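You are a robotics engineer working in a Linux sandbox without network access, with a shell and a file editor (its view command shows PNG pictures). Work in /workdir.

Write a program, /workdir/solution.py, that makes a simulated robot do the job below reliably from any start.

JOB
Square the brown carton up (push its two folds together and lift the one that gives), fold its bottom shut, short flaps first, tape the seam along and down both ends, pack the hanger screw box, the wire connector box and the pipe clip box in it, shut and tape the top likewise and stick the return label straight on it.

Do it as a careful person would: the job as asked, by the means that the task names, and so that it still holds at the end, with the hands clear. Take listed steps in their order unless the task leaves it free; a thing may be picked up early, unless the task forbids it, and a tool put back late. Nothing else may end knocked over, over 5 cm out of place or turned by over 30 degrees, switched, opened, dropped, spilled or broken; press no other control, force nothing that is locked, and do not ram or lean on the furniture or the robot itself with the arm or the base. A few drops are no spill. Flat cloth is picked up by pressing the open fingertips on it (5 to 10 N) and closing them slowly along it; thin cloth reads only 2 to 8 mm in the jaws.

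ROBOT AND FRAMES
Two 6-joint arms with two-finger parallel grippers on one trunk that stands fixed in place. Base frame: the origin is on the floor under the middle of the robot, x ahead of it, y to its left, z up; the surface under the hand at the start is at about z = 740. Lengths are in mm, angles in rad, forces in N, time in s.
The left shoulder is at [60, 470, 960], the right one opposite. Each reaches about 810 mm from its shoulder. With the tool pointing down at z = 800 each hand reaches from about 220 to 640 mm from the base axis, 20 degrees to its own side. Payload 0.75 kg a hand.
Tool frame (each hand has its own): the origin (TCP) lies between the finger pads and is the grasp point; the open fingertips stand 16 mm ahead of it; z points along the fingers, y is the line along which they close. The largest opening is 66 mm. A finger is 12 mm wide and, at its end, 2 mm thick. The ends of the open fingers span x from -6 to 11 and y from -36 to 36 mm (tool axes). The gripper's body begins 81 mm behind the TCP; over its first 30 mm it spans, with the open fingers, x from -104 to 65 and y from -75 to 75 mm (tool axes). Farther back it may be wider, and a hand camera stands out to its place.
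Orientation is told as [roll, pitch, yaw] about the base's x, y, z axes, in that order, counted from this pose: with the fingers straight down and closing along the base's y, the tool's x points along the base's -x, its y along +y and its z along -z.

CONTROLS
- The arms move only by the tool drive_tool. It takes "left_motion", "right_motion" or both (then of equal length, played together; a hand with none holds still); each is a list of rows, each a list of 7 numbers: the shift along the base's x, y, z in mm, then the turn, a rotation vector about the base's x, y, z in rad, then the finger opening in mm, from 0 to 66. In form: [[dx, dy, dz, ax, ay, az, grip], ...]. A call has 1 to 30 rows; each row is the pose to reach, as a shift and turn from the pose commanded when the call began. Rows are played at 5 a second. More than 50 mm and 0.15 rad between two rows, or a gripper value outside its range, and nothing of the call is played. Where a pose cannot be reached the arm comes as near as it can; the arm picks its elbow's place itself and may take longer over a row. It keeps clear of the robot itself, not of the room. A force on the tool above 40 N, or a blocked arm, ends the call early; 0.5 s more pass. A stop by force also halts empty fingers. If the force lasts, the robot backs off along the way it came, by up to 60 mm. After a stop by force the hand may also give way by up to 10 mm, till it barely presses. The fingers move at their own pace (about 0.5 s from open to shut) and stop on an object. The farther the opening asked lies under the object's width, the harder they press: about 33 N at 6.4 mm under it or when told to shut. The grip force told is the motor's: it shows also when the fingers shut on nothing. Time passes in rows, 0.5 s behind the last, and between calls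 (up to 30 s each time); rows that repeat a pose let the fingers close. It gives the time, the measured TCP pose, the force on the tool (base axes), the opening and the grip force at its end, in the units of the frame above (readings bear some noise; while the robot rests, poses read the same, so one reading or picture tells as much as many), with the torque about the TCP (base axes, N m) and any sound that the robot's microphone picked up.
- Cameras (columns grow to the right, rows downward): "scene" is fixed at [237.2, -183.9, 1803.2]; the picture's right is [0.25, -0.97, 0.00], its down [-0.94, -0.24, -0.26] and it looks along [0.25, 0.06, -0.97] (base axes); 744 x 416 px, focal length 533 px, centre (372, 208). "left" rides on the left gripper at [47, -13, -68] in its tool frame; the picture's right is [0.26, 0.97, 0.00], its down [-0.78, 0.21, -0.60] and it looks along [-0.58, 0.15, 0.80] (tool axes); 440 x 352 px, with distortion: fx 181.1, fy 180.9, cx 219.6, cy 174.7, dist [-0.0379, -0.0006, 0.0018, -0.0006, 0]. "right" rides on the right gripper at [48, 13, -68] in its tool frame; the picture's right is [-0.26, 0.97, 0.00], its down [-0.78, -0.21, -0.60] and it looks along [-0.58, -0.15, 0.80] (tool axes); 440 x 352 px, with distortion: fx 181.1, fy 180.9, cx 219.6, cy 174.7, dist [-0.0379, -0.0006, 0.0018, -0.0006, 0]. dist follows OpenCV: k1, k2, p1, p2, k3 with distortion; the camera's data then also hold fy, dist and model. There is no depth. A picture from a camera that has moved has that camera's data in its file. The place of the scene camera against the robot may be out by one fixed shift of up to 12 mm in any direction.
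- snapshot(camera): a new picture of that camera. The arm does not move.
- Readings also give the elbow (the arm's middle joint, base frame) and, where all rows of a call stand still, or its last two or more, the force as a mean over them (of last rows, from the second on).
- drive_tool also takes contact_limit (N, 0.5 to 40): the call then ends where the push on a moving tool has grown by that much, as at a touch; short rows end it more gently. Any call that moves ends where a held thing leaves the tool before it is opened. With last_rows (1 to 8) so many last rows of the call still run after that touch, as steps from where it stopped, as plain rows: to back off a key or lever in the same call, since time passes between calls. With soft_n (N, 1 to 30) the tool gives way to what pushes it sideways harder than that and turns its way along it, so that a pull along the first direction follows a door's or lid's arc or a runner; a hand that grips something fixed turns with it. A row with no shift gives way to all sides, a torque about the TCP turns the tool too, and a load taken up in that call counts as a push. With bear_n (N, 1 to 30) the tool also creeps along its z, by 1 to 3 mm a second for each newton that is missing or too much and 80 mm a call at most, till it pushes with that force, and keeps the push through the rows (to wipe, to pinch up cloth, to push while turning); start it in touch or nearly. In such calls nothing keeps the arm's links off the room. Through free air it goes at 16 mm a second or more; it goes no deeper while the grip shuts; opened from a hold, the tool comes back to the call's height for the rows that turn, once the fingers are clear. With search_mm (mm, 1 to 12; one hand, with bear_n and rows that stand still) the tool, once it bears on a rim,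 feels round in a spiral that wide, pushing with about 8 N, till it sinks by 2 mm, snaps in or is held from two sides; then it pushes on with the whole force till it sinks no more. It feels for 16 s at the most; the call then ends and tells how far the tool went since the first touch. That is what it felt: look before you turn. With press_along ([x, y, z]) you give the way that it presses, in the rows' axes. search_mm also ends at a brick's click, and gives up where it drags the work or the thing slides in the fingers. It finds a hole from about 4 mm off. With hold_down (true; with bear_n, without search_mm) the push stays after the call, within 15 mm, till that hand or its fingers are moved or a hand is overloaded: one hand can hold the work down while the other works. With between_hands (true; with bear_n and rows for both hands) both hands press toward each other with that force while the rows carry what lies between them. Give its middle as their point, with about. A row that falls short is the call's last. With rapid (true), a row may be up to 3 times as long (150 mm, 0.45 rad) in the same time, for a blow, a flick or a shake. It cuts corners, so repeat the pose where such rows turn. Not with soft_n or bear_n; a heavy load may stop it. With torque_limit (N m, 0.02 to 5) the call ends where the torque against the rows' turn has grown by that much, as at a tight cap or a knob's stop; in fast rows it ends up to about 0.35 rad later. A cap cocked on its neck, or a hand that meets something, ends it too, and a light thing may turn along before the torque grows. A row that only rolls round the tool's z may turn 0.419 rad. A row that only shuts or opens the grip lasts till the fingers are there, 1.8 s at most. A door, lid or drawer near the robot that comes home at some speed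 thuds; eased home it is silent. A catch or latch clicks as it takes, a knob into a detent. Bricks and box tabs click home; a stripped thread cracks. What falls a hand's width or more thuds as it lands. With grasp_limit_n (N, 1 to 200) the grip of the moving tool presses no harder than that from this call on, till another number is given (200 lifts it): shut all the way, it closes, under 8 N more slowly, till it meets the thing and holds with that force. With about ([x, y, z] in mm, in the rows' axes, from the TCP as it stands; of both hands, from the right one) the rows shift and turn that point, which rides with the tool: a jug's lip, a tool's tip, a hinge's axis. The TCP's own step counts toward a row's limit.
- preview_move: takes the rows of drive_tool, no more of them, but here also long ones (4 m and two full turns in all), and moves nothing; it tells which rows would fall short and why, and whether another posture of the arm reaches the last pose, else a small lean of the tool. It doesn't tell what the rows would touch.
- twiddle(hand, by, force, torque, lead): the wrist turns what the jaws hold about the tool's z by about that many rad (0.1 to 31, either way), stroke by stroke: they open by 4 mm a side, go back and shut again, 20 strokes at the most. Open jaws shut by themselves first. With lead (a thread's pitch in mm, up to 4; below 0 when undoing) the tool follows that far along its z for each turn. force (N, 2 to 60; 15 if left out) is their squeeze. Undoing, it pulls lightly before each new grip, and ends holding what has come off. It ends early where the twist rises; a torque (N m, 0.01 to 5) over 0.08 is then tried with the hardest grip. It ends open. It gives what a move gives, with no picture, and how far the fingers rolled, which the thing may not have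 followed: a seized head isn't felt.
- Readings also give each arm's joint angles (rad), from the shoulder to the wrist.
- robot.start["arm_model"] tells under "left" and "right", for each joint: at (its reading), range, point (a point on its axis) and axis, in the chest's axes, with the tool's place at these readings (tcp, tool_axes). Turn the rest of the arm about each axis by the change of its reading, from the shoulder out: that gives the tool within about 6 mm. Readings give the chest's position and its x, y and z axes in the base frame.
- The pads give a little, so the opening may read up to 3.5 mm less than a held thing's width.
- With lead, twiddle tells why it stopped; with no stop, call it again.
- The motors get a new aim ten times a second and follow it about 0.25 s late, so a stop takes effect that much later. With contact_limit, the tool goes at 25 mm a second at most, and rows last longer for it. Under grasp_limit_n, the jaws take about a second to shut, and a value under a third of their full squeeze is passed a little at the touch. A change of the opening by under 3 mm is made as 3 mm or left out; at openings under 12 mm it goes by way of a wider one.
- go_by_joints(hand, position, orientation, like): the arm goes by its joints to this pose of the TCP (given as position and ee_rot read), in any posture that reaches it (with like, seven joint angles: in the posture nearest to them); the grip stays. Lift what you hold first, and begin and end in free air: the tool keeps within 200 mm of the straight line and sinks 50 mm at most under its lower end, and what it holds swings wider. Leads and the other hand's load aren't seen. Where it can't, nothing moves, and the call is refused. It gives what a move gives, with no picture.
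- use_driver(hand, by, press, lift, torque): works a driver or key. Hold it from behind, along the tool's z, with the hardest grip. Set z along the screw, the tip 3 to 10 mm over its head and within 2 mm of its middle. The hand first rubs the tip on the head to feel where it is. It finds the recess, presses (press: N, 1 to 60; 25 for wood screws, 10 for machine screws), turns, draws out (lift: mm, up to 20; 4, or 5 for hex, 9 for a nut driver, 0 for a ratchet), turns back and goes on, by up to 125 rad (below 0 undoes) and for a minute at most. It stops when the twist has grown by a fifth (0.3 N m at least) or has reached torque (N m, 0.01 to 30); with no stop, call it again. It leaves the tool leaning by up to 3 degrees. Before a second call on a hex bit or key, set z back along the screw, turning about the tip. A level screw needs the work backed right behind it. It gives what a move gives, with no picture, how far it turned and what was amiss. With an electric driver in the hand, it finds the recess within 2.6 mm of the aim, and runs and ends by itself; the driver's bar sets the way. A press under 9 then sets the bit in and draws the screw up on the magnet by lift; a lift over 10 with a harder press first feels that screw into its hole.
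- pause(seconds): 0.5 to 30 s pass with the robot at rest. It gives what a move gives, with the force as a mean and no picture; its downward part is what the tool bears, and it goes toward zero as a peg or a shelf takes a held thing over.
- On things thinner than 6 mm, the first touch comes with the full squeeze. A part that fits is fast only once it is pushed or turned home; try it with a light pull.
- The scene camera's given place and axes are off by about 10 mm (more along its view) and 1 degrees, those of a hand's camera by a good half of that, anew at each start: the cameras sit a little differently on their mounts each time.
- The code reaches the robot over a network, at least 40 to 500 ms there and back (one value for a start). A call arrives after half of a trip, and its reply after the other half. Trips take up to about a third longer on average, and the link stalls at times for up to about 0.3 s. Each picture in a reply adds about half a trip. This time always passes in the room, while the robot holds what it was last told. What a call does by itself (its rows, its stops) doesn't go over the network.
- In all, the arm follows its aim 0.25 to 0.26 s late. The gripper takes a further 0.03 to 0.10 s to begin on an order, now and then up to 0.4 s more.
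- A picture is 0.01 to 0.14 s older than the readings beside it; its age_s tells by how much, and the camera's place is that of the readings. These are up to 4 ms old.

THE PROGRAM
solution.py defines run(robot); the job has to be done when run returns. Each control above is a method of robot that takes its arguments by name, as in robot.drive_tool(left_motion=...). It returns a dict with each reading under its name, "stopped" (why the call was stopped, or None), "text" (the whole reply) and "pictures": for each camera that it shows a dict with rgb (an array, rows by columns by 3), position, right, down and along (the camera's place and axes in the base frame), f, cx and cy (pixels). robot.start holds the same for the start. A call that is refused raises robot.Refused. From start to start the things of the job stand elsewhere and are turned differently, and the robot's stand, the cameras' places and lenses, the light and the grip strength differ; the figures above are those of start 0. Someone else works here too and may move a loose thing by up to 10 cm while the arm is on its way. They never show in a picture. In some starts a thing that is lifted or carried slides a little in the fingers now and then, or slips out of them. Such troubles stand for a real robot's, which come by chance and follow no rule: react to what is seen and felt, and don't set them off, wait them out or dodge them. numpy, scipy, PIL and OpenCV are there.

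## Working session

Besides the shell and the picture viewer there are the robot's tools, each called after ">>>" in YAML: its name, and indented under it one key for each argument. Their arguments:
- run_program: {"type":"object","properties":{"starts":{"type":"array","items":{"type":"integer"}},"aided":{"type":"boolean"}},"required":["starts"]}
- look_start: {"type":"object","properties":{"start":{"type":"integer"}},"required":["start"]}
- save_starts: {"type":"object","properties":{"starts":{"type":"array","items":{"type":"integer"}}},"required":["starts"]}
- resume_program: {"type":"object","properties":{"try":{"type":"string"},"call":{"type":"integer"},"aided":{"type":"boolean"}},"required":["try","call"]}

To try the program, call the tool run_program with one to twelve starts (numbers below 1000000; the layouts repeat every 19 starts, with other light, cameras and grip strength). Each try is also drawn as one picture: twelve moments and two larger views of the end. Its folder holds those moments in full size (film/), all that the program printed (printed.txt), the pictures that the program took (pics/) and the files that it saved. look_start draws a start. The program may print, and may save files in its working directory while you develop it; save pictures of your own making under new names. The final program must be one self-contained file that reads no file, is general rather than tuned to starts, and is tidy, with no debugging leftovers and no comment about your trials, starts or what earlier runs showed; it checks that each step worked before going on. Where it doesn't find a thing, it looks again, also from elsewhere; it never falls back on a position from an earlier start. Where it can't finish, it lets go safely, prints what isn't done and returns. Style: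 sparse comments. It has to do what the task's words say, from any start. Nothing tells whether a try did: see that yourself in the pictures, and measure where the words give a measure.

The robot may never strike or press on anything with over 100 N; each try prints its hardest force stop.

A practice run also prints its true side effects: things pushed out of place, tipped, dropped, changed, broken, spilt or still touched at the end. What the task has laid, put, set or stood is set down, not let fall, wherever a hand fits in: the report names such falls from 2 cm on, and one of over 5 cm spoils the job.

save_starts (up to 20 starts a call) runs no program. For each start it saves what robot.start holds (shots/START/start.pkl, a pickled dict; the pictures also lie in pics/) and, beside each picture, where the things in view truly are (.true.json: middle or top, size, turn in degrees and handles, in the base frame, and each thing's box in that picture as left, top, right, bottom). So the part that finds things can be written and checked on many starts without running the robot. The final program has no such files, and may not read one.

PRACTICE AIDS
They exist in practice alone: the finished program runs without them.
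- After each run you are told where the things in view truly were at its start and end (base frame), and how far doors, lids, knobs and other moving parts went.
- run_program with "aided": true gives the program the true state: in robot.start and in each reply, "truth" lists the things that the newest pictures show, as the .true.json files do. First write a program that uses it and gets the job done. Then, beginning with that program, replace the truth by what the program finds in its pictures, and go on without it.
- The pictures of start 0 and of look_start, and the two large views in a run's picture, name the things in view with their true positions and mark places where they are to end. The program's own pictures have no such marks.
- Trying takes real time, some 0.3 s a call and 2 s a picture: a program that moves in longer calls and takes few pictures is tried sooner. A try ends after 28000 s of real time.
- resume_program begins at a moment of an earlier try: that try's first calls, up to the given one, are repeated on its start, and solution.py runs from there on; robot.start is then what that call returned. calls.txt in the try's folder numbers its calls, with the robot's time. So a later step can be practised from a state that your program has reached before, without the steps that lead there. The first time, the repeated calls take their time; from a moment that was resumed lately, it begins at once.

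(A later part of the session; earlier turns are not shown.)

```bash
cd /workdir && sed -n 1,380p src/d_steps.py
```

```text
# ---------------------------------------------------------------- the job

class Job(Eyes):
    taped = 0

    def withdraw(self, **ways):
        """Take hands off the work and out of the picture."""
        self.sync(*ways)
        self.go({h: within_reach(h, self.cmd[h][0] + by, self.cmd[h][1]) for h, by in ways.items()}, step=25)
        self.home(*ways)

    @contextmanager
    def attempt(self):
        """If what is tried fails, the hands let go, so that it can be looked at and tried again."""
        try:
            yield
        except Failed as trouble:
            print('trying again:', trouble)
            self.release()

    def release(self):
        self.sync(*HANDS)
        for h in HANDS:
            if self.jaws[h] + 1.5 < self.opening(h):
                self.grip(h, min(66, self.opening(h) + 25))
        self.withdraw(**{h: max(0, 1010 - self.tip(h)[2]) * Z - 25 * level(self.pose(h)[1][:, 2], 0) for h in HANDS})

    def obstacles(self, *but):
        return [self.feeder, self.gun] + [box for name, box in self.boxes.items() if name not in but]

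    # ---- boxes

    def box_grasp(self, hand, name, packing=False, box=None):
        """The most upright reachable grasp across a box that keeps clear of the other things, or the one for packing."""
        box, others, best = box or self.boxes[name], self.obstacles(name), None
        tilts, leans, ahead = (0, 10, -10, 20, -20, 30, -30, 38, -38), (0, 6, -6, 12, -12), 0
        if packing:
            tilts, leans, ahead = [PACKING[name]['tilt']], [0], PACKING[name]['ahead']
            k = self.places['top']
            others.append(Thing(k.at(0, 15), k.az, (LENGTH + 8 + packing, WIDTH + 38 + packing, 190)))
        for half, tilt, lean in itertools.product((0, 180), tilts, leans):
            p = level(box.c + ahead * heading(box.az + half), TABLE + box.size[2] - GRIP_DEPTH)
            R = aim(box.az + half, tilt) @ turn(X, lean)
            if reaches(hand, p, R) and reaches(hand, p + 70 * Z, R):
                gap = hand_gap(p, R, others)
                cost = abs(tilt) + 3 * abs(lean) + 4 * abs(joints(hand, p, R)[5]) + 8 * max(0, 4 - gap)
                if (best is None or cost < best[0]) and (gap > 0 or not packing):
                    best = cost, (p, R)

    def pick_box(self, hand, name, packing=False):
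        """Lift a box; gives the height of the tool over its underside."""
        self.jaws[hand] = 66
        for _ in range(4):
            grasp = self.box_grasp(hand, name, packing)
            if grasp is None:
                return None
            p, R = grasp
            self.travel({hand: [within_reach(hand, p + 150 * Z, R), (p + 55 * Z, R)]})
            self.settle({hand: (p + 55 * Z, R)}, tries=1)
            box = self.boxes[name] = self.see_box(hand, name)
            grasp = self.box_grasp(hand, name, packing)
            if grasp is None or norm(grasp[0] - p) > 25 or norm(rotvec(grasp[1] @ R.T)) > .5:
                continue
            p, R = grasp
            self.go({hand: (p + 28 * Z + self.cmd[hand][0] - self.pose(hand)[0], R)}, step=20)
            self.settle({hand: (p + 28 * Z, R)}, 1.5)
            if not self.shift(hand, -28 * Z, step=10, contact_limit=18):
                self.shift(hand, 40 * Z)
                continue
            self.settle({hand: (p, R)}, 4, 1)
            self.grip(hand, 0, 20, 5)
            height = self.pose(hand)[0][2] - TABLE
            self.shift(hand, 70 * Z, step=20)
            if self.opening(hand) > box.size[1] - 9:
                return height
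            self.grip(hand, 66)
        raise Failed(f'the {name} could not be picked up')

    def put_box(self, hand, name, place):
        size = BOXES[name]
        R = self.cmd[hand][1]
        turns = [turn(Z, wrap(place.az - self.boxes[name].az + half)) @ R for half in (0, 180)]
        p = level(place.c, TABLE + size[2] - GRIP_DEPTH)
        R = min(turns, key=lambda R: 9 * (not reaches(hand, p + 70 * Z, R)) + abs(joints(hand, p, R)[5]))
        self.travel({hand: [within_reach(hand, level(self.cmd[hand][0], TABLE + 170), self.cmd[hand][1]), (p + 135 * Z, R)]})
        self.go({hand: (p + 20 * Z, R)}, step=25)
        self.settle({hand: (p + 14 * Z, R)}, 4, 1)
        self.shift(hand, (p[2] - 2 - self.pose(hand)[0][2]) * Z, step=7)
        self.grip(hand, 66)
        self.shift(hand, 110 * Z)
        self.boxes[name] = Thing(level(place.c, TABLE), place.az, size)

    def free_spot(self, name, cost, fits=lambda box: True):
        """The cheapest place for a box with room for the fingers round it."""
        edge, left_edge = self.edges
        spots = [Thing((x, y, TABLE), az, BOXES[name]) for x in np.arange(max(edge, 230) + 40, 640, 15)
                 for y in np.arange(left_edge - 42, -150, -15) for az in (0, 90)]
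        best = None
        for score, box in sorted(((cost(box), box) for box in spots), key=lambda pair: pair[0]):
            if best and score > best[0]:
                break
            rim = box.outline()
            if rim[:, 0].min() > edge + 12 and rim[:, 1].max() < left_edge - 12:
                fingers = np.array([box.at(e, f) for e in (-25, 25) for f in (-48, 48)])
                score += 4 * max(0, 20 - min(t.distance(np.r_[rim, fingers]).min() for t in self.obstacles(name))) ** 2
                if best is None or score < best[0]:
                    score += 600 * (not fits(box))
                if best is None or score < best[0]:
                    best = score, box
        return best[1]

    def work_gap(self, box):
        points = outlines([box])
        return min(zone_gaps(k.c[None], k.az, STAGES[stage]['free'], points)[0] for stage, k in self.places.items())

    def clear_table(self):
        """Stand the boxes to the left of where the carton will be worked on."""
        self.places = {stage: plan_place(STAGES[stage], [self.feeder, self.gun], self.edges, self.carton)[1] for stage in STAGES}

        def parking(box):
            return max(0, 45 - self.work_gap(box)) ** 2 + .3 * norm(box.c[:2] - (470, 330)) + .2 * box.az

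        def handover(box):
            return max(norm(box.c[:2] - SHOULDER[h][:2]) for h in HANDS) + .2 * (90 - box.az)

        for name in sorted(BOXES, key=lambda name: -self.boxes[name].c[1]):
            box = self.boxes[name]
            if self.work_gap(box) > 30 and self.box_grasp('left', name, 40):
                continue
            if not self.pick_box('left', name):
                self.home('left')
                if not self.pick_box('right', name):
                    raise Failed(f'the {name} is out of reach')
                self.put_box('right', name, self.free_spot(name, handover))
                self.home('right')
                if not self.pick_box('left', name):
                    raise Failed(f'the {name} is out of reach')
            self.put_box('left', name, self.free_spot(name, parking, lambda box: self.box_grasp('left', name, 50, box)))
        self.home('left')

    # ---- squaring

    def drag_flat(self, k, goal):
        """Slide the flat carton to where both hands reach its folds."""
        self.jaws['right'] = 66
        spot, end = level(k.at(-85, -20), TABLE + 12), level(goal.at(-85, -20), TABLE + 12)
        way, swing = end - spot, goal.az - k.az
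        R = aim(azimuth(spot + way / 2 - SHOULDER['right']) - swing / 2, 15)
        self.travel({'right': [tip_at(spot + 130 * Z, R), tip_at(spot + 15 * Z, R)]})
        self.expect_lying(k, 25)
        self.press('right', 5)
        tip = self.tip('right')
        bend = X * way[0] if way[0] < 0 else Y * way[1]
        self.go({'right': [tip_at(tip + bend, turn(Z, swing / 2) @ R), tip_at(tip + way, turn(Z, swing) @ R)]},
                step=20, swing=.06, bear_n=7, press_along=[0, 0, -1])
        self.shift('right', level(tip + way - self.tip('right'), 0), step=15, bear_n=5, press_along=[0, 0, -1])
        self.withdraw(right=120 * Z)

    def expect_lying(self, k, tolerance):
        if norm(self.see_lying(near=True)[0].c - k.c) > tolerance:
            raise Failed('the carton was moved')

    def lift_fold(self, k, angle):
        """Push the folds together and lift the right one until the walls stand upright."""
        flat = angle < 15
        self.jaws.update(left=0, right=66)
        hinge = level(k.at(-LENGTH / 2 + 25 * (not flat)), TABLE + 4)
        goals = {'left': tip_at(level(k.at(LENGTH / 2 + 22), TABLE), aim(k.az + 180, 45, -90)),
                 'right': tip_at(level(k.at(-LENGTH / 2 - WIDTH - 22), TABLE), aim(k.az, 42)) if flat
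                 else self.on_wall(hinge, angle, WIDTH + 8)}
        self.travel({h: [(p + 150 * Z, R), (p + 30 * Z, R)] for h, (p, R) in goals.items()})
        self.settle({h: (p + 15 * Z, R) for h, (p, R) in goals.items()}, 4)
        self.expect_lying(k, 12)
        self.press('left', 6)
        if flat:
            self.press('right', 3)
            self.shift('right', 60 * k.e + 5 * Z, step=6, bear_n=1, press_along=[0, 0, -1])
            self.press('right', 10, k.e, tries=7)
            for _ in range(3):
                self.shift('right', 20 * Z, step=10, bear_n=10, press_along=list(k.e))
            tip = self.tip('right')
            angle = np.degrees(np.arcsin(np.clip((tip[2] - TABLE - 4) / (WIDTH + 6), 0, 1)))
            hinge = level(tip + (WIDTH + 6) * cos(angle) * k.e, TABLE + 4)
        else:
            self.press('right', 5, cos(angle) * k.e - sin(angle) * Z)
        for a in np.linspace(angle, 91, 6)[1:]:
            radius = norm(k.local(self.tip('right'))[::2] - k.local(hinge)[::2])
            if radius < 135:
                raise Failed('the fold did not rise')
            self.go({'right': self.on_wall(hinge, a, np.clip(radius, 155, 180))}, step=12, bear_n=7,
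                    press_along=list(cos(a) * k.e - sin(a) * Z))
        self.press('right', 14, tries=2, hold_down=True)
        return hinge - 25 * (not flat) * k.e

    def on_wall(self, hinge, angle, radius):
        k = self.carton
        return tip_at(hinge + radius * (sin(angle) * Z - cos(angle) * k.e), aim(k.az, np.interp(angle, (20, 90), (42, 20))))

    def overbend(self, hinge):
        """Lean the walls past upright by their top, as the creases spring back."""
        k = self.carton

        def top(a):
            return tip_at(hinge + 125 * k.e + (WIDTH + 5) * (sin(a) * Z - cos(a) * k.e), aim(k.az + 180, 25))

        p, R = top(91)
        self.sync('left')
        self.shift('left', 70 * k.e + 80 * Z)
        self.jaws['left'] = 66
        self.travel({'left': [(p + 190 * k.e + 30 * Z, R), (p + 45 * Z, R)]})
        self.land('left', p + 12 * Z, R)
        self.press('left', 14, hold_down=True)
        self.sync('right')
        self.shift('right', 60 * Z - 70 * k.e, step=20)
        self.sync('left')
        last = 91
        for a, force in (104, 18), (116, 14), (126, 10), (134, 9), (118, 3), (102, 1):
            self.shift('left', top(a)[0] - top(last)[0], step=10, bear_n=force, press_along=[0, 0, -1])
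            if a == 134:
                self.press('left', 12, tries=2)
                self.wait(1)
            last = a
        self.withdraw(left=100 * Z - 25 * k.e, right=40 * Z)

    def square(self):
        for _ in range(8):
            k, angle = self.see_lying()
            if angle > 74:
                return
            goal = plan_place(STAGES['square'], self.obstacles(), self.edges, k)[1]
            with self.attempt():
                if angle < 15 and (norm(level(goal.c - k.c, 0)) > 22 or abs(goal.az - k.az) > 7):
                    self.drag_flat(k, goal)
                else:
                    self.overbend(self.lift_fold(k, angle))
        raise Failed('the carton would not square up')

    # ---- carrying

    def carry(self, hold, goal, roll, place):
        """Take the carton between the fingertips at hold, roll it about its length and stand it at place."""
        top = max(hold.c[2], goal.c[2]) + 85
        middle = level((hold.c + goal.c) / 2 - 15 * X, top)
        over = [(level(hold.c, top), hold.az, 0)]
        over += [(middle, (hold.az + goal.az) / 2, t) for t in np.linspace(0, 1, 2 + int(roll // 45))]
        down = [(level(goal.c, top), goal.az, 1), (goal.c + 32 * Z, goal.az, 1), (goal.c + 18 * Z, goal.az, 1)]
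        legs = (([(hold.c + 25 * Z, hold.az, 0)], 5), (over, 18), (down, 18)) if roll else (([(goal.c + 8 * Z, goal.az, 1)], 12),)

        def grasp(h, base, c, az, t, gap=0):
            R = aim(az + 90 + 90 * SIDE[h], np.interp(c[2], (815, 845), (72, 90)), base - SIDE[h] * roll * t)
            return tip_at(c + SIDE[h] * (LENGTH / 2 + CARD + gap) * heading(az), R)

        def strain(h, base):
            poses = [grasp(h, base, *s) for s in [(hold.c, hold.az, 0)] + over * (roll > 0) + [(goal.c, goal.az, 1)]]
            q = np.array([joints(h, *pose)[5] for pose in poses])
            gap = min(hand_gap(*pose, self.obstacles() + [TOP]) for pose in poses)
            return abs(q).max() + abs(np.diff(q)).max() + .1 * max(0, 35 - gap)

        def span():
            return norm(self.tip('left') - self.tip('right'))

        def squeeze(ways, force=10, **options):
            self.go(ways, bear_n=force, between_hands=True, **options)
            if span() < LENGTH - 25:
                raise Failed('the carton slipped from the hands')

        # Until it is taped the carton shears between two points, so open fingers lie along its walls.
        loose = not self.taped
        bases = [b for b in range(0, 360, 15) if not loose or abs(sin(b - roll)) < .55]
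        base = {h: min(bases, key=lambda b: strain(h, b)) for h in HANDS}
        log('base', base)
        self.jaws.update(left=60 * loose, right=60 * loose)
        first = {h: grasp(h, base[h], hold.c - 5 * Z * (not loose), hold.az, 0, 24 + 6 * loose) for h in HANDS}
        self.travel({h: [grasp(h, base[h], hold.c + 150 * Z, hold.az, 0, 60), grasp(h, base[h], hold.c + 30 * Z, hold.az, 0, 35)]
                     for h in HANDS})
        self.go(first, step=15)
        self.settle(first, 5)
        self.go({h: (self.cmd[h][0] - SIDE[h] * 20 * hold.e, self.cmd[h][1]) for h in HANDS}, step=6)
        for _ in range(4):
            before = span()
            squeeze(dict(self.cmd), rest=7)
            if before - span() < 2:
                break
        log('span', span(), [hold.local(self.tip(h)) for h in HANDS])
        for h in HANDS:
            self.cmd[h] = grasp(h, base[h], hold.c, hold.az, 0)[0], self.cmd[h][1]
        for leg, step in legs:
            squeeze({h: [grasp(h, base[h], *s) for s in leg] for h in HANDS}, step=step)
        along = 8 - np.mean([goal.local(self.tip(h))[0] for h in HANDS])
        drop = np.mean([self.tip(h)[2] for h in HANDS]) - goal.c[2] + 6
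        squeeze({h: [(self.cmd[h][0] + along * goal.e - t * drop * Z, self.cmd[h][1]) for t in (.3, 1)] for h in HANDS}, 8, step=6)
        self.carton = place
        for _ in range(2):
            k, _ = self.see_standing(place.c[2])
            if norm(k.c - place.c) < 10 and abs(k.az - place.az) < 4:
                break
            squeeze({h: (self.cmd[h][0] + place.at(SIDE[h] * LENGTH / 2) - k.at(SIDE[h] * LENGTH / 2), self.cmd[h][1])
                     for h in HANDS}, 8, step=5)
        squeeze(dict(self.cmd), 3, rest=3)
        for h in HANDS[::-1]:
            self.shift(h, SIDE[h] * 50 * goal.e, step=10)
        self.withdraw(**{h: SIDE[h] * 20 * goal.e + 160 * Z for h in HANDS})

    def place_for(self, height):
        place = plan_place(STAGES['bottom' if height == ON_FLAPS else 'top'], self.obstacles(), self.edges, self.carton)[1]
        return Thing(level(place.c, height), place.az)

    def stand_up(self):
        k, angle = self.see_lying()
        place = self.place_for(ON_FLAPS)
        self.carry(Thing(k.at(-103 / np.tan(np.radians(angle)), 0, 103), k.az), Thing(place.at(0, 18), place.az), 90, place)

    def turn_over(self):
        k, _ = self.see_standing(ON_FLAPS)
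        place = self.place_for(ON_BOTTOM)
        self.carry(Thing(k.at(z=-18), k.az), Thing(place.at(z=18), place.az), 180, place)

    def slide(self, place):
        k, up = self.carton, 18 * (self.carton.c[2] == ON_BOTTOM)
        place = Thing(level(place.c, k.c[2]), place.az)
        self.carry(Thing(k.at(z=up), k.az), Thing(place.at(z=up), place.az), 0, place)

    def line_up(self, height):
        """Look at the standing carton and slide it back if it has left its place."""
        k, angles = self.see_standing(height)
        place = self.place_for(height)
        if abs(k.c[0] - place.c[0]) > 18 or abs(k.c[1] - place.c[1]) > 28 or abs(k.az - place.az) > 9:
            self.slide(place)
            k, angles = self.see_standing(height)
        return k, angles

    # ---- flaps

    def fold_short(self, angles):
        """Fold both short flaps far in, as they spring back; one that lands on the boxes stays under the right hand."""
        k = self.carton
        packed = k.c[2] == ON_BOTTOM
        self.jaws.update(left=56, right=26 if packed else 56)

        def at(h, a):
            a = max(a, angles[h] - 25)
            if packed and h == 'right':
                return tip_at(flap_point(k, h, 56, min(a, 96), 42, 4), aim(k.az, 48))
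            R = aim(k.az + 90 + 90 * SIDE[h], np.interp(a, (85, 160), (27, -3)), 180)
            return tip_at(flap_point(k, h, np.interp(a, (60, 135), (62, 48)), a, 8 * packed, 4), R)

        first = {h: at(h, -90) for h in HANDS}
        self.travel({h: (level(p + SIDE[h] * 45 * k.e, k.c[2] + 165), R) for h, (p, R) in first.items()})
        self.go(first)
        self.settle(first, 3)
        stations = [a for a in (-8, 0, 8, 16, 26, 38, 52, 68, 84, 102, 120, 138, 155, 168) if a > min(angles[h] for h in HANDS) - 20]
        self.track({h: [at(h, a) for a in stations] for h in HANDS}, step=6)
        if packed:
            self.sync('right')
            self.press('right', 18, hold_down=True)
        self.wait(1)
        done = HANDS[:1] if packed else HANDS
        self.go({h: [at(h, 130), at(h, 95), at(h, 70)] for h in done}, step=14)
        self.withdraw(**{h: 70 * Z + SIDE[h] * 50 * k.e for h in done})

    def pinch_flap(self, flap, angle):
        """Anchor the carton by a standing flap."""
        self.jaws['right'] = 66
        p, R = tip_at(flap_point(self.carton, flap, 62, angle, 10, 0), aim(self.carton.az, 28))
        self.travel({'right': (p + 70 * Z, R)})
        self.land('right', p, R)
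        self.grip('right', 0)
        self.press('right', 8, tries=1, hold_down=True)

    def swing_flap(self, flap, start, along=68):
        """Push a long flap round its crease with the left fingertips and hold it down."""
        k = self.carton
        inward = k.f if flap == 'front' else -k.f
        R = aim(k.az + (180 if flap == 'front' else 192), 45)
        hinge = flap_point(k, flap, 0, 0, along, 0)

        def at(a):
            return hinge + np.interp(a, (10, 45, 90), (68, 61, 52)) * (sin(a) * inward + cos(a) * Z)
```

```bash
cd /workdir && sed -n 380,750p src/d_steps.py
```

```text
        self.jaws['left'] = 0
        p = tip_at(at(start - 25) if start > 0 else hinge + (FLAP * sin(start) - 29) * inward + 62 * cos(start) * Z, R)[0]
        self.travel({'left': within_reach('left', level(p, hinge[2] + 135), R)})
        self.land('left', p, R)
        for a in [a for a in (-15, 0, 14, 28, 42, 56, 70) if a > start - 10]:
            lead = (self.cmd['left'][0] - self.pose('left')[0]) @ inward
            if lead > 48:
                raise Failed(f'the {flap} flap is stuck')
            slack = max(0, lead - np.interp(a, (42, 70), (45, 12)))
            self.shift('left', at(a) - self.tip('left') - slack * inward, step=6)
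            log('    ', a, (self.tip('left') - hinge) @ np.stack([inward, Z], 1), lead)
        self.shift('left', at(86) + (68 - along) * k.e - self.tip('left'), step=8)
        self.press('left', 13, hold_down=True)
        if self.tip('left')[2] > hinge[2] + 22:
            raise Failed(f'the {flap} flap would not go down')

    def hold_flap(self, flap):
        """The stiffer right arm holds the carton by a folded long flap."""
        k = self.carton
        self.jaws['right'] = 36
        p, R = tip_at(k.at(8, 46 if flap == 'back' else -46, 56), aim(k.az, 26, 0 if flap == 'back' else 180))
        self.travel({'right': within_reach('right', p + (115 if flap == 'back' else 80) * Z, R)})
        self.land('right', p + 12 * Z, R)
        self.press('right', 14, hold_down=True)

    def straddle(self, side):
        """Spread the left fingers over the seam, which frees the right hand."""
        k = self.carton
        self.sync('left')
        self.jaws['left'] = 66
        self.shift('left', level(k.at(68, 8 * side) - self.tip('left'), 14), step=15, rest=3)
        for _ in range(3):
            across = k.local(self.tip('left'))[1]
            if abs(across) > 5:
                self.shift('left', -across * k.f, step=10)
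        self.press('left', 10, hold_down=True)
        self.withdraw(right=100 * Z - 60 * k.e)

    def shut(self, height):
        """Fold all flaps, the short ones first; the left hand ends across the seam."""
        packed = height == ON_BOTTOM
        first, last = ('front', 'back') if packed else ('back', 'front')
        for _ in range(6):
            with self.attempt():
                k, angles = self.line_up(height)
                if angles[first] < 40:
                    if packed or min(angles[h] for h in HANDS) < 88:
                        self.fold_short(angles)
                        self.mark('long')
                        k, angles = self.see_standing(height)
                    if min(angles[h] for h in HANDS) < 84:
                        raise Failed('a short flap stands up')
                    if not packed:
                        self.pinch_flap(last, angles[last])
                    self.swing_flap(first, angles[first], -15 if packed else 68)
                    self.sync('right')
                    self.grip('right', 26 if packed else 66)
                    self.shift('right', 65 * Z, step=20)
                    k, angles = self.see_standing(height)
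                    if angles[first] < 75:
                        raise Failed(f'the {first} flap sprang back')
                    self.hold_flap(first)
                    self.sync('left')
                    self.shift('left', 130 * Z + 20 * k.e)
                else:
                    self.hold_flap(first)
                self.swing_flap(last, angles[last])
                if self.see_standing(height)[1][last] < 75:
                    raise Failed(f'the {last} flap sprang back')
                self.straddle(-1 if packed else 1)
                if min(self.see_standing(height)[1].values()) > 80:
                    return
                raise Failed('a flap stands up')
        raise Failed('the flaps would not shut')

    # ---- packing

    def spread_flap(self):
        """Bend the far flap outward, so that it lets the hand in."""
        k, angles = self.line_up(ON_BOTTOM)
        self.jaws['left'] = 0
        self.pinch_flap('front', angles['front'])

        def at(a):
            return tip_at(flap_point(k, 'back', 54, a, 55, -5), aim(k.az + 180 + np.interp(a, (-60, 0), (22, 5)), 35))

        p, R = at(25)
        self.travel({'left': [(p + 80 * Z + 60 * k.e, R), (p + 60 * Z, R)]})
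        self.land('left', p, R)
        self.track({'left': [at(a) for a in (5, -12, -28, -42, -52, -60)]}, step=7)
        self.wait(1)
        self.go({'left': [at(-35), (at(-35)[0] + 110 * Z + 60 * k.e, at(-35)[1])]}, step=20)
        self.sync('right')
        self.grip('right', 66)
        self.shift('right', 80 * Z, step=20)
        self.home()

    def pack_box(self, name):
        plan = PACKING[name]
        k, _ = self.see_standing(ON_BOTTOM)
        self.places['top'] = k
        height = self.pick_box('left', name, 10)
        R = aim(k.az + 180, plan['tilt'])
        floor = TABLE + 2 * CARD + plan['on'] + height

        def at(e, f, z):
            return within_reach('left', level(k.at(e - plan['ahead'], f), z), R)

        e, top = plan['e'] + plan['slide'], ON_BOTTOM + 200
        self.travel({'left': [within_reach('left', level(self.cmd['left'][0], top + 30), self.cmd['left'][1]),
                              at(e / 2 + 110, 18, top + 30), at(e / 2, 18, top)]})
        stations = [(e / 2, 18, top - 100), (e / 2, 11, floor + 65), (e, 4, floor + 50), (e, 4, floor + 12)]
        for station in stations + [(plan['e'], 4, floor + 10)] * (plan['slide'] > 0):
            self.shift('left', at(*station)[0] - self.pose('left')[0], step=20)
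            log('   at', k.local(self.pose('left')[0]), k.local(at(*station)[0]))
        self.shift('left', (floor - 3 - self.pose('left')[0][2]) * Z, step=7)
        self.snap('scene')
        self.grip('left', 66)
        self.go({'left': [at(e / 2, 10, floor + 75), at(e / 2, 18, top)]}, step=22)
        del self.boxes[name]
        self.home('left')

    def pack(self):
        for name in PACKING:
            self.mark(name)
            for _ in range(4):
                try:
                    self.pack_box(name)
                    break
                except Failed:
                    self.grip('left', 66)
                    self.shift('left', 80 * Z)
                    self.home('left')

    # ---- taping

    def take_gun(self):
        """Lift the gun by its handle and let it swing down under the fingertips."""
        self.jaws['right'] = 56
        gun = self.see_gun()
        p, R = gun.at(-100, 17, 42), aim(gun.az, 0)
        self.travel({'right': (p + 110 * Z, R)})
        self.land('right', p, R)
        self.grip('right', 0)
        self.go({'right': [(p + a * gun.e + b * Z, R) for a, b in ((20, 100), (70, 200), (50, 320))]}, step=20)
        self.go({'right': (level(p + 30 * gun.e, TABLE + 360), aim(gun.az, LEAN['right'] + 3))})
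        self.let_hang('right')

    def let_hang(self, hand):
        """Ease the grip so that the gun hangs plumb, which tells where its roller is."""
        self.grip(hand, 0, 10, 8)
        self.grip(hand, 0, 200, 5)
        down = unit(self.pose(hand)[1].T @ -Z * (1, 0, 1))
        self.nose = TIP * Z + LEVER[hand] * down + 31 * SIDE[hand] * Y

    def gun_pose(self, hand, place, slope):
        """Tool pose for a place (along, across, up) of the roller; along and the handle point to the hand's side."""
        k = self.carton
        lean = np.degrees(np.arctan2(self.nose[0], self.nose[2] - TIP))
        if hand == 'left' and slope > 25:
            lean = min(lean, 18)
        R = turn(k.f, SIDE[hand] * (slope - 90)) @ aim(k.az - 90, lean)
        return within_reach(hand, k.at(SIDE[hand] * place[0], *place[1:]) - R @ self.nose, R)

    def roller(self, hand):
        p, R = self.pose(hand)
        return self.carton.local(p + R @ self.nose) * (SIDE[hand], 1, 1)

    def lay_strip(self, hand):
        """From the middle of the seam to the hand's own end and down that wall."""
        off = np.zeros(3)

        def roll(*stations, step=8):
            self.sounds.clear()
            self.go({hand: [self.gun_pose(hand, off + (along, 0, up), slope) for along, up, slope in stations]}, step=step)
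            self.gst((stations[-1], self.sounds), hand)
            return 'rip' in ' '.join(self.sounds)

        def hover(along, up, slope):
            for _ in range(3):
                p, R = self.pose(hand)
                self.nose += R.T @ level(self.see_roller(p + R @ self.nose) - p - R @ self.nose, 0) * (1, 0, 1)
                miss = (along, 0, up) - self.roller(hand)
                if abs(miss[1]) < 5 and norm(miss) < 10:
                    break
                off[:] = (self.carton.local(self.cmd[hand][0] + self.cmd[hand][1] @ self.nose) * (SIDE[hand], 1, 1)
                          - self.roller(hand))
                roll((along, up, slope), step=14)
            log('off', off, self.nose)

        roll((120, 160, 45), (-12, 150, 18), step=28)
        hover(-12, 100, 18)
        for up in range(60, 15, -10):
            if roll((-12, up, 18)):
                break
        up -= 12
        for along, slope in (-12, 18), (50, 18), (112, 14):
            roll((along, up, slope), step=10)
            off[1] -= .5 * self.roller(hand)[1]
        roll((152, up, 9), step=5)
        for along in 135, 126, 117:
            roll((along, up, 8))
            off[1] -= .7 * self.roller(hand)[1]
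        roll((114, up - 30, 8), step=5)
        roll((108, up - 20, 30), (96, up, 60), step=14)
        roll((190, 70, 65), (245, 140, 70), step=20)

    def pass_gun(self, giver, taker):
        """Hand the hanging gun over above the carton."""
        tips = {h: vec(270, -110, self.carton.c[2] + 105 + LEVER[h]) for h in HANDS}
        R = {'left': aim(-90, 80), 'right': aim(90, LEAN['right'] + 3)}
        back = R[taker][:, 2] * -1
        self.jaws[taker] = 66
        self.travel({giver: tip_at(tips[giver] + 30 * Z, R[giver]),
                     taker: tip_at(tips[taker] + 60 * back + SIDE[taker] * 130 * Y, R[taker])})
        self.settle({giver: tip_at(tips[giver], R[giver])}, 5)
        self.let_hang(giver)
        goal = self.tip(giver) + tips[taker] - tips[giver] - SIDE[taker] * (12 if taker == 'left' else 6) * Y
        self.shift(taker, goal + 50 * back - self.tip(taker), step=20)
        self.settle({taker: tip_at(goal + 45 * back, R[taker])}, 2.5)
        self.snap(taker)
        self.shift(taker, goal - self.tip(taker), step=10)
        self.settle({taker: tip_at(goal, R[taker])}, 3)
        self.grip(taker, 0)
        self.gpose(taker)
        self.grip(giver, 66)
        self.shift(giver, -50 * R[giver][:, 2] + SIDE[giver] * 90 * Y, step=20)
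        self.gpose(taker)

    def hold_carton(self, hand):
        k = self.carton
        self.jaws[hand] = 66
        p, R = tip_at(k.at(SIDE[hand] * 85, 0, 56), aim(k.az + 90 + 90 * SIDE[hand], 45))
        self.travel({hand: (p + 80 * Z + SIDE[hand] * 30 * k.e, R)})
        self.land(hand, p + 14 * Z, R)
        self.press(hand, 12, hold_down=True)

    def let_go(self, hand):
        self.sync(hand)
        self.shift(hand, 90 * Z + SIDE[hand] * 90 * self.carton.e)

    def put_gun_back(self):
        """Set the gun's head down and lower its handle toward the robot."""
        gun = self.gun
        head, radius = gun.at(-100, 17, 29) + 245 * gun.e, 245
        self.let_hang('right')

        def at(slope, lean):
            return within_reach('right', *tip_at(head + radius * (sin(slope) * Z - cos(slope) * gun.e), aim(gun.az, lean)))

        p, R = at(66, 55)
        self.travel({'right': [(level(p, self.cmd['right'][0][2]), aim(gun.az, 28)), (p + 90 * Z, R)]})
        self.gpose('right')
        self.go({'right': (p + 15 * Z, R)}, step=10)
        self.gpose('right')
        self.grip('right', 0, 15, 4)
        self.go({'right': [at(52, 35), at(38, 15), at(24, 0), at(10, 0)]}, step=14)
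        self.gpose('right')
        self.shift('right', at(0, 0)[0] - 3 * Z - self.pose('right')[0], step=6)
        self.gpose('right')
        self.grip('right', 56)
        self.shift('right', 120 * Z)
        self.gpose('right')

    def tape(self):
        self.take_gun()
        self.gpose('right')
        self.see_standing(self.carton.c[2])
        self.go({'right': self.gun_pose('right', (330, 0, 60), 75)})
        self.mark('strip1')
        self.lay_strip('right')
        self.mark('pass1')
        self.tape2()

    def tape2(self):
        self.let_go('left')
        self.pass_gun('right', 'left')
        self.travel({'left': tip_at(vec(320, 220, self.carton.c[2] + 105 + LEVER['left']), aim(0, LEAN['left']))})
        self.let_hang('left')
        self.gpose('left')
        self.mark('strip2')
        self.tape3()

    def tape3(self):
        self.see_standing(self.carton.c[2])
        self.hold_carton('right')
        self.lay_strip('left')
        self.mark('pass2')
        self.tape4()

    def tape4(self):
        self.let_go('right')
        self.pass_gun('left', 'right')
        self.home('left')
        self.mark('back')
        self.put_gun_back()
        self.home('right')
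        self.taped += 1

    # ---- the label

    def take_label(self, hand, skew, roll):
        self.jaws[hand] = 30
        p, R = label_grip(self.label, skew, roll, 40)
        self.travel({hand: [(p + 140 * Z, R), (p + 12 * Z, R)]})
        self.settle({hand: (p, R)}, 2, 3)
        label = self.see_label(hand)
        p, R = label_grip(label, skew, roll)
        self.shift(hand, p - self.pose(hand)[0], step=8)
        self.settle({hand: (p, R)}, 2.5, 1)
        self.grip(hand, 0)
        p, R = self.cmd[hand]
        self.go({hand: [(p - 30 * label.e + 20 * Z, R), (p - 40 * label.e + 125 * Z, R)]}, step=12)
        return turn(Z, -label.az) @ R

    def lay_label(self, hand, grasp):
        k, s, other = self.carton, SIDE[hand], HANDS[hand == 'left']
        R = turn(Z, k.az + 90 + 90 * s) @ grasp

        def tips(e, up):
            return tip_at(k.at(s * e, LABEL_PLACE, 53 + up), R)

        self.travel({hand: tips(25, 100)})
        self.settle({hand: tips(25, 75)}, 2.5)
        self.lab('hover')
        for e, up in (26, 45), (34, 25), (40, 10):
            self.shift(hand, tips(e, up)[0] - self.pose(hand)[0], step=8)
            self.lab(up)
        self.jaws[other] = 40
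        p, Q = tip_at(k.at(-s * 5, LABEL_PLACE, 54), aim(k.az + 90 - 90 * s, 35))
        self.travel({other: (p + 90 * Z - s * 40 * k.e, Q)})
        self.land(other, p + 14 * Z, Q)
        self.press(other, 8, hold_down=True)
        self.lab('pressed')
        self.grip(hand, 14)
        self.lab('opened')
        self.shift(hand, -45 * R[:, 2], step=6)
        self.lab('drawn')
        self.shift(hand, 100 * Z + s * 50 * k.e)
        self.home(hand)
        self.lab('away')
        self.sync(other)
        for e in 54, -54:
            self.shift(other, level(k.at(s * e, LABEL_PLACE) - self.tip(other), 0), step=8, bear_n=6, press_along=[0, 0, -1])
            self.lab('wiped')
        self.shift(other, 100 * Z)
        self.sync(other)
        self.home(other)
        self.lab('end')

    def stick_label(self):
        k, _ = self.see_standing(ON_BOTTOM)
        _, hand, skew, roll, place = plan_label(self.label, self.obstacles(), self.edges, k)
        log(hand, skew, roll, place.c, place.az)
        if norm(level(place.c - k.c, 0)) > 15:
            self.slide(place)
            self.see_standing(ON_BOTTOM)
        self.mark('take')
        self.grasp = hand, self.take_label(hand, skew, roll)
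        self.mark('lay')
        self.lay_label(*self.grasp)


LEAN, LEVER = {'left': 11, 'right': 25}, {'left': 199, 'right': 241}
GRIP_DEPTH = 6
PACKING = {'wire connector box': dict(e=-55, slide=0, on=0, tilt=13, ahead=-22),
           'pipe clip box': dict(e=8, slide=34, on=0, tilt=8, ahead=0),
           'hanger screw box': dict(e=-45, slide=0, on=40, tilt=13, ahead=-13)}
```

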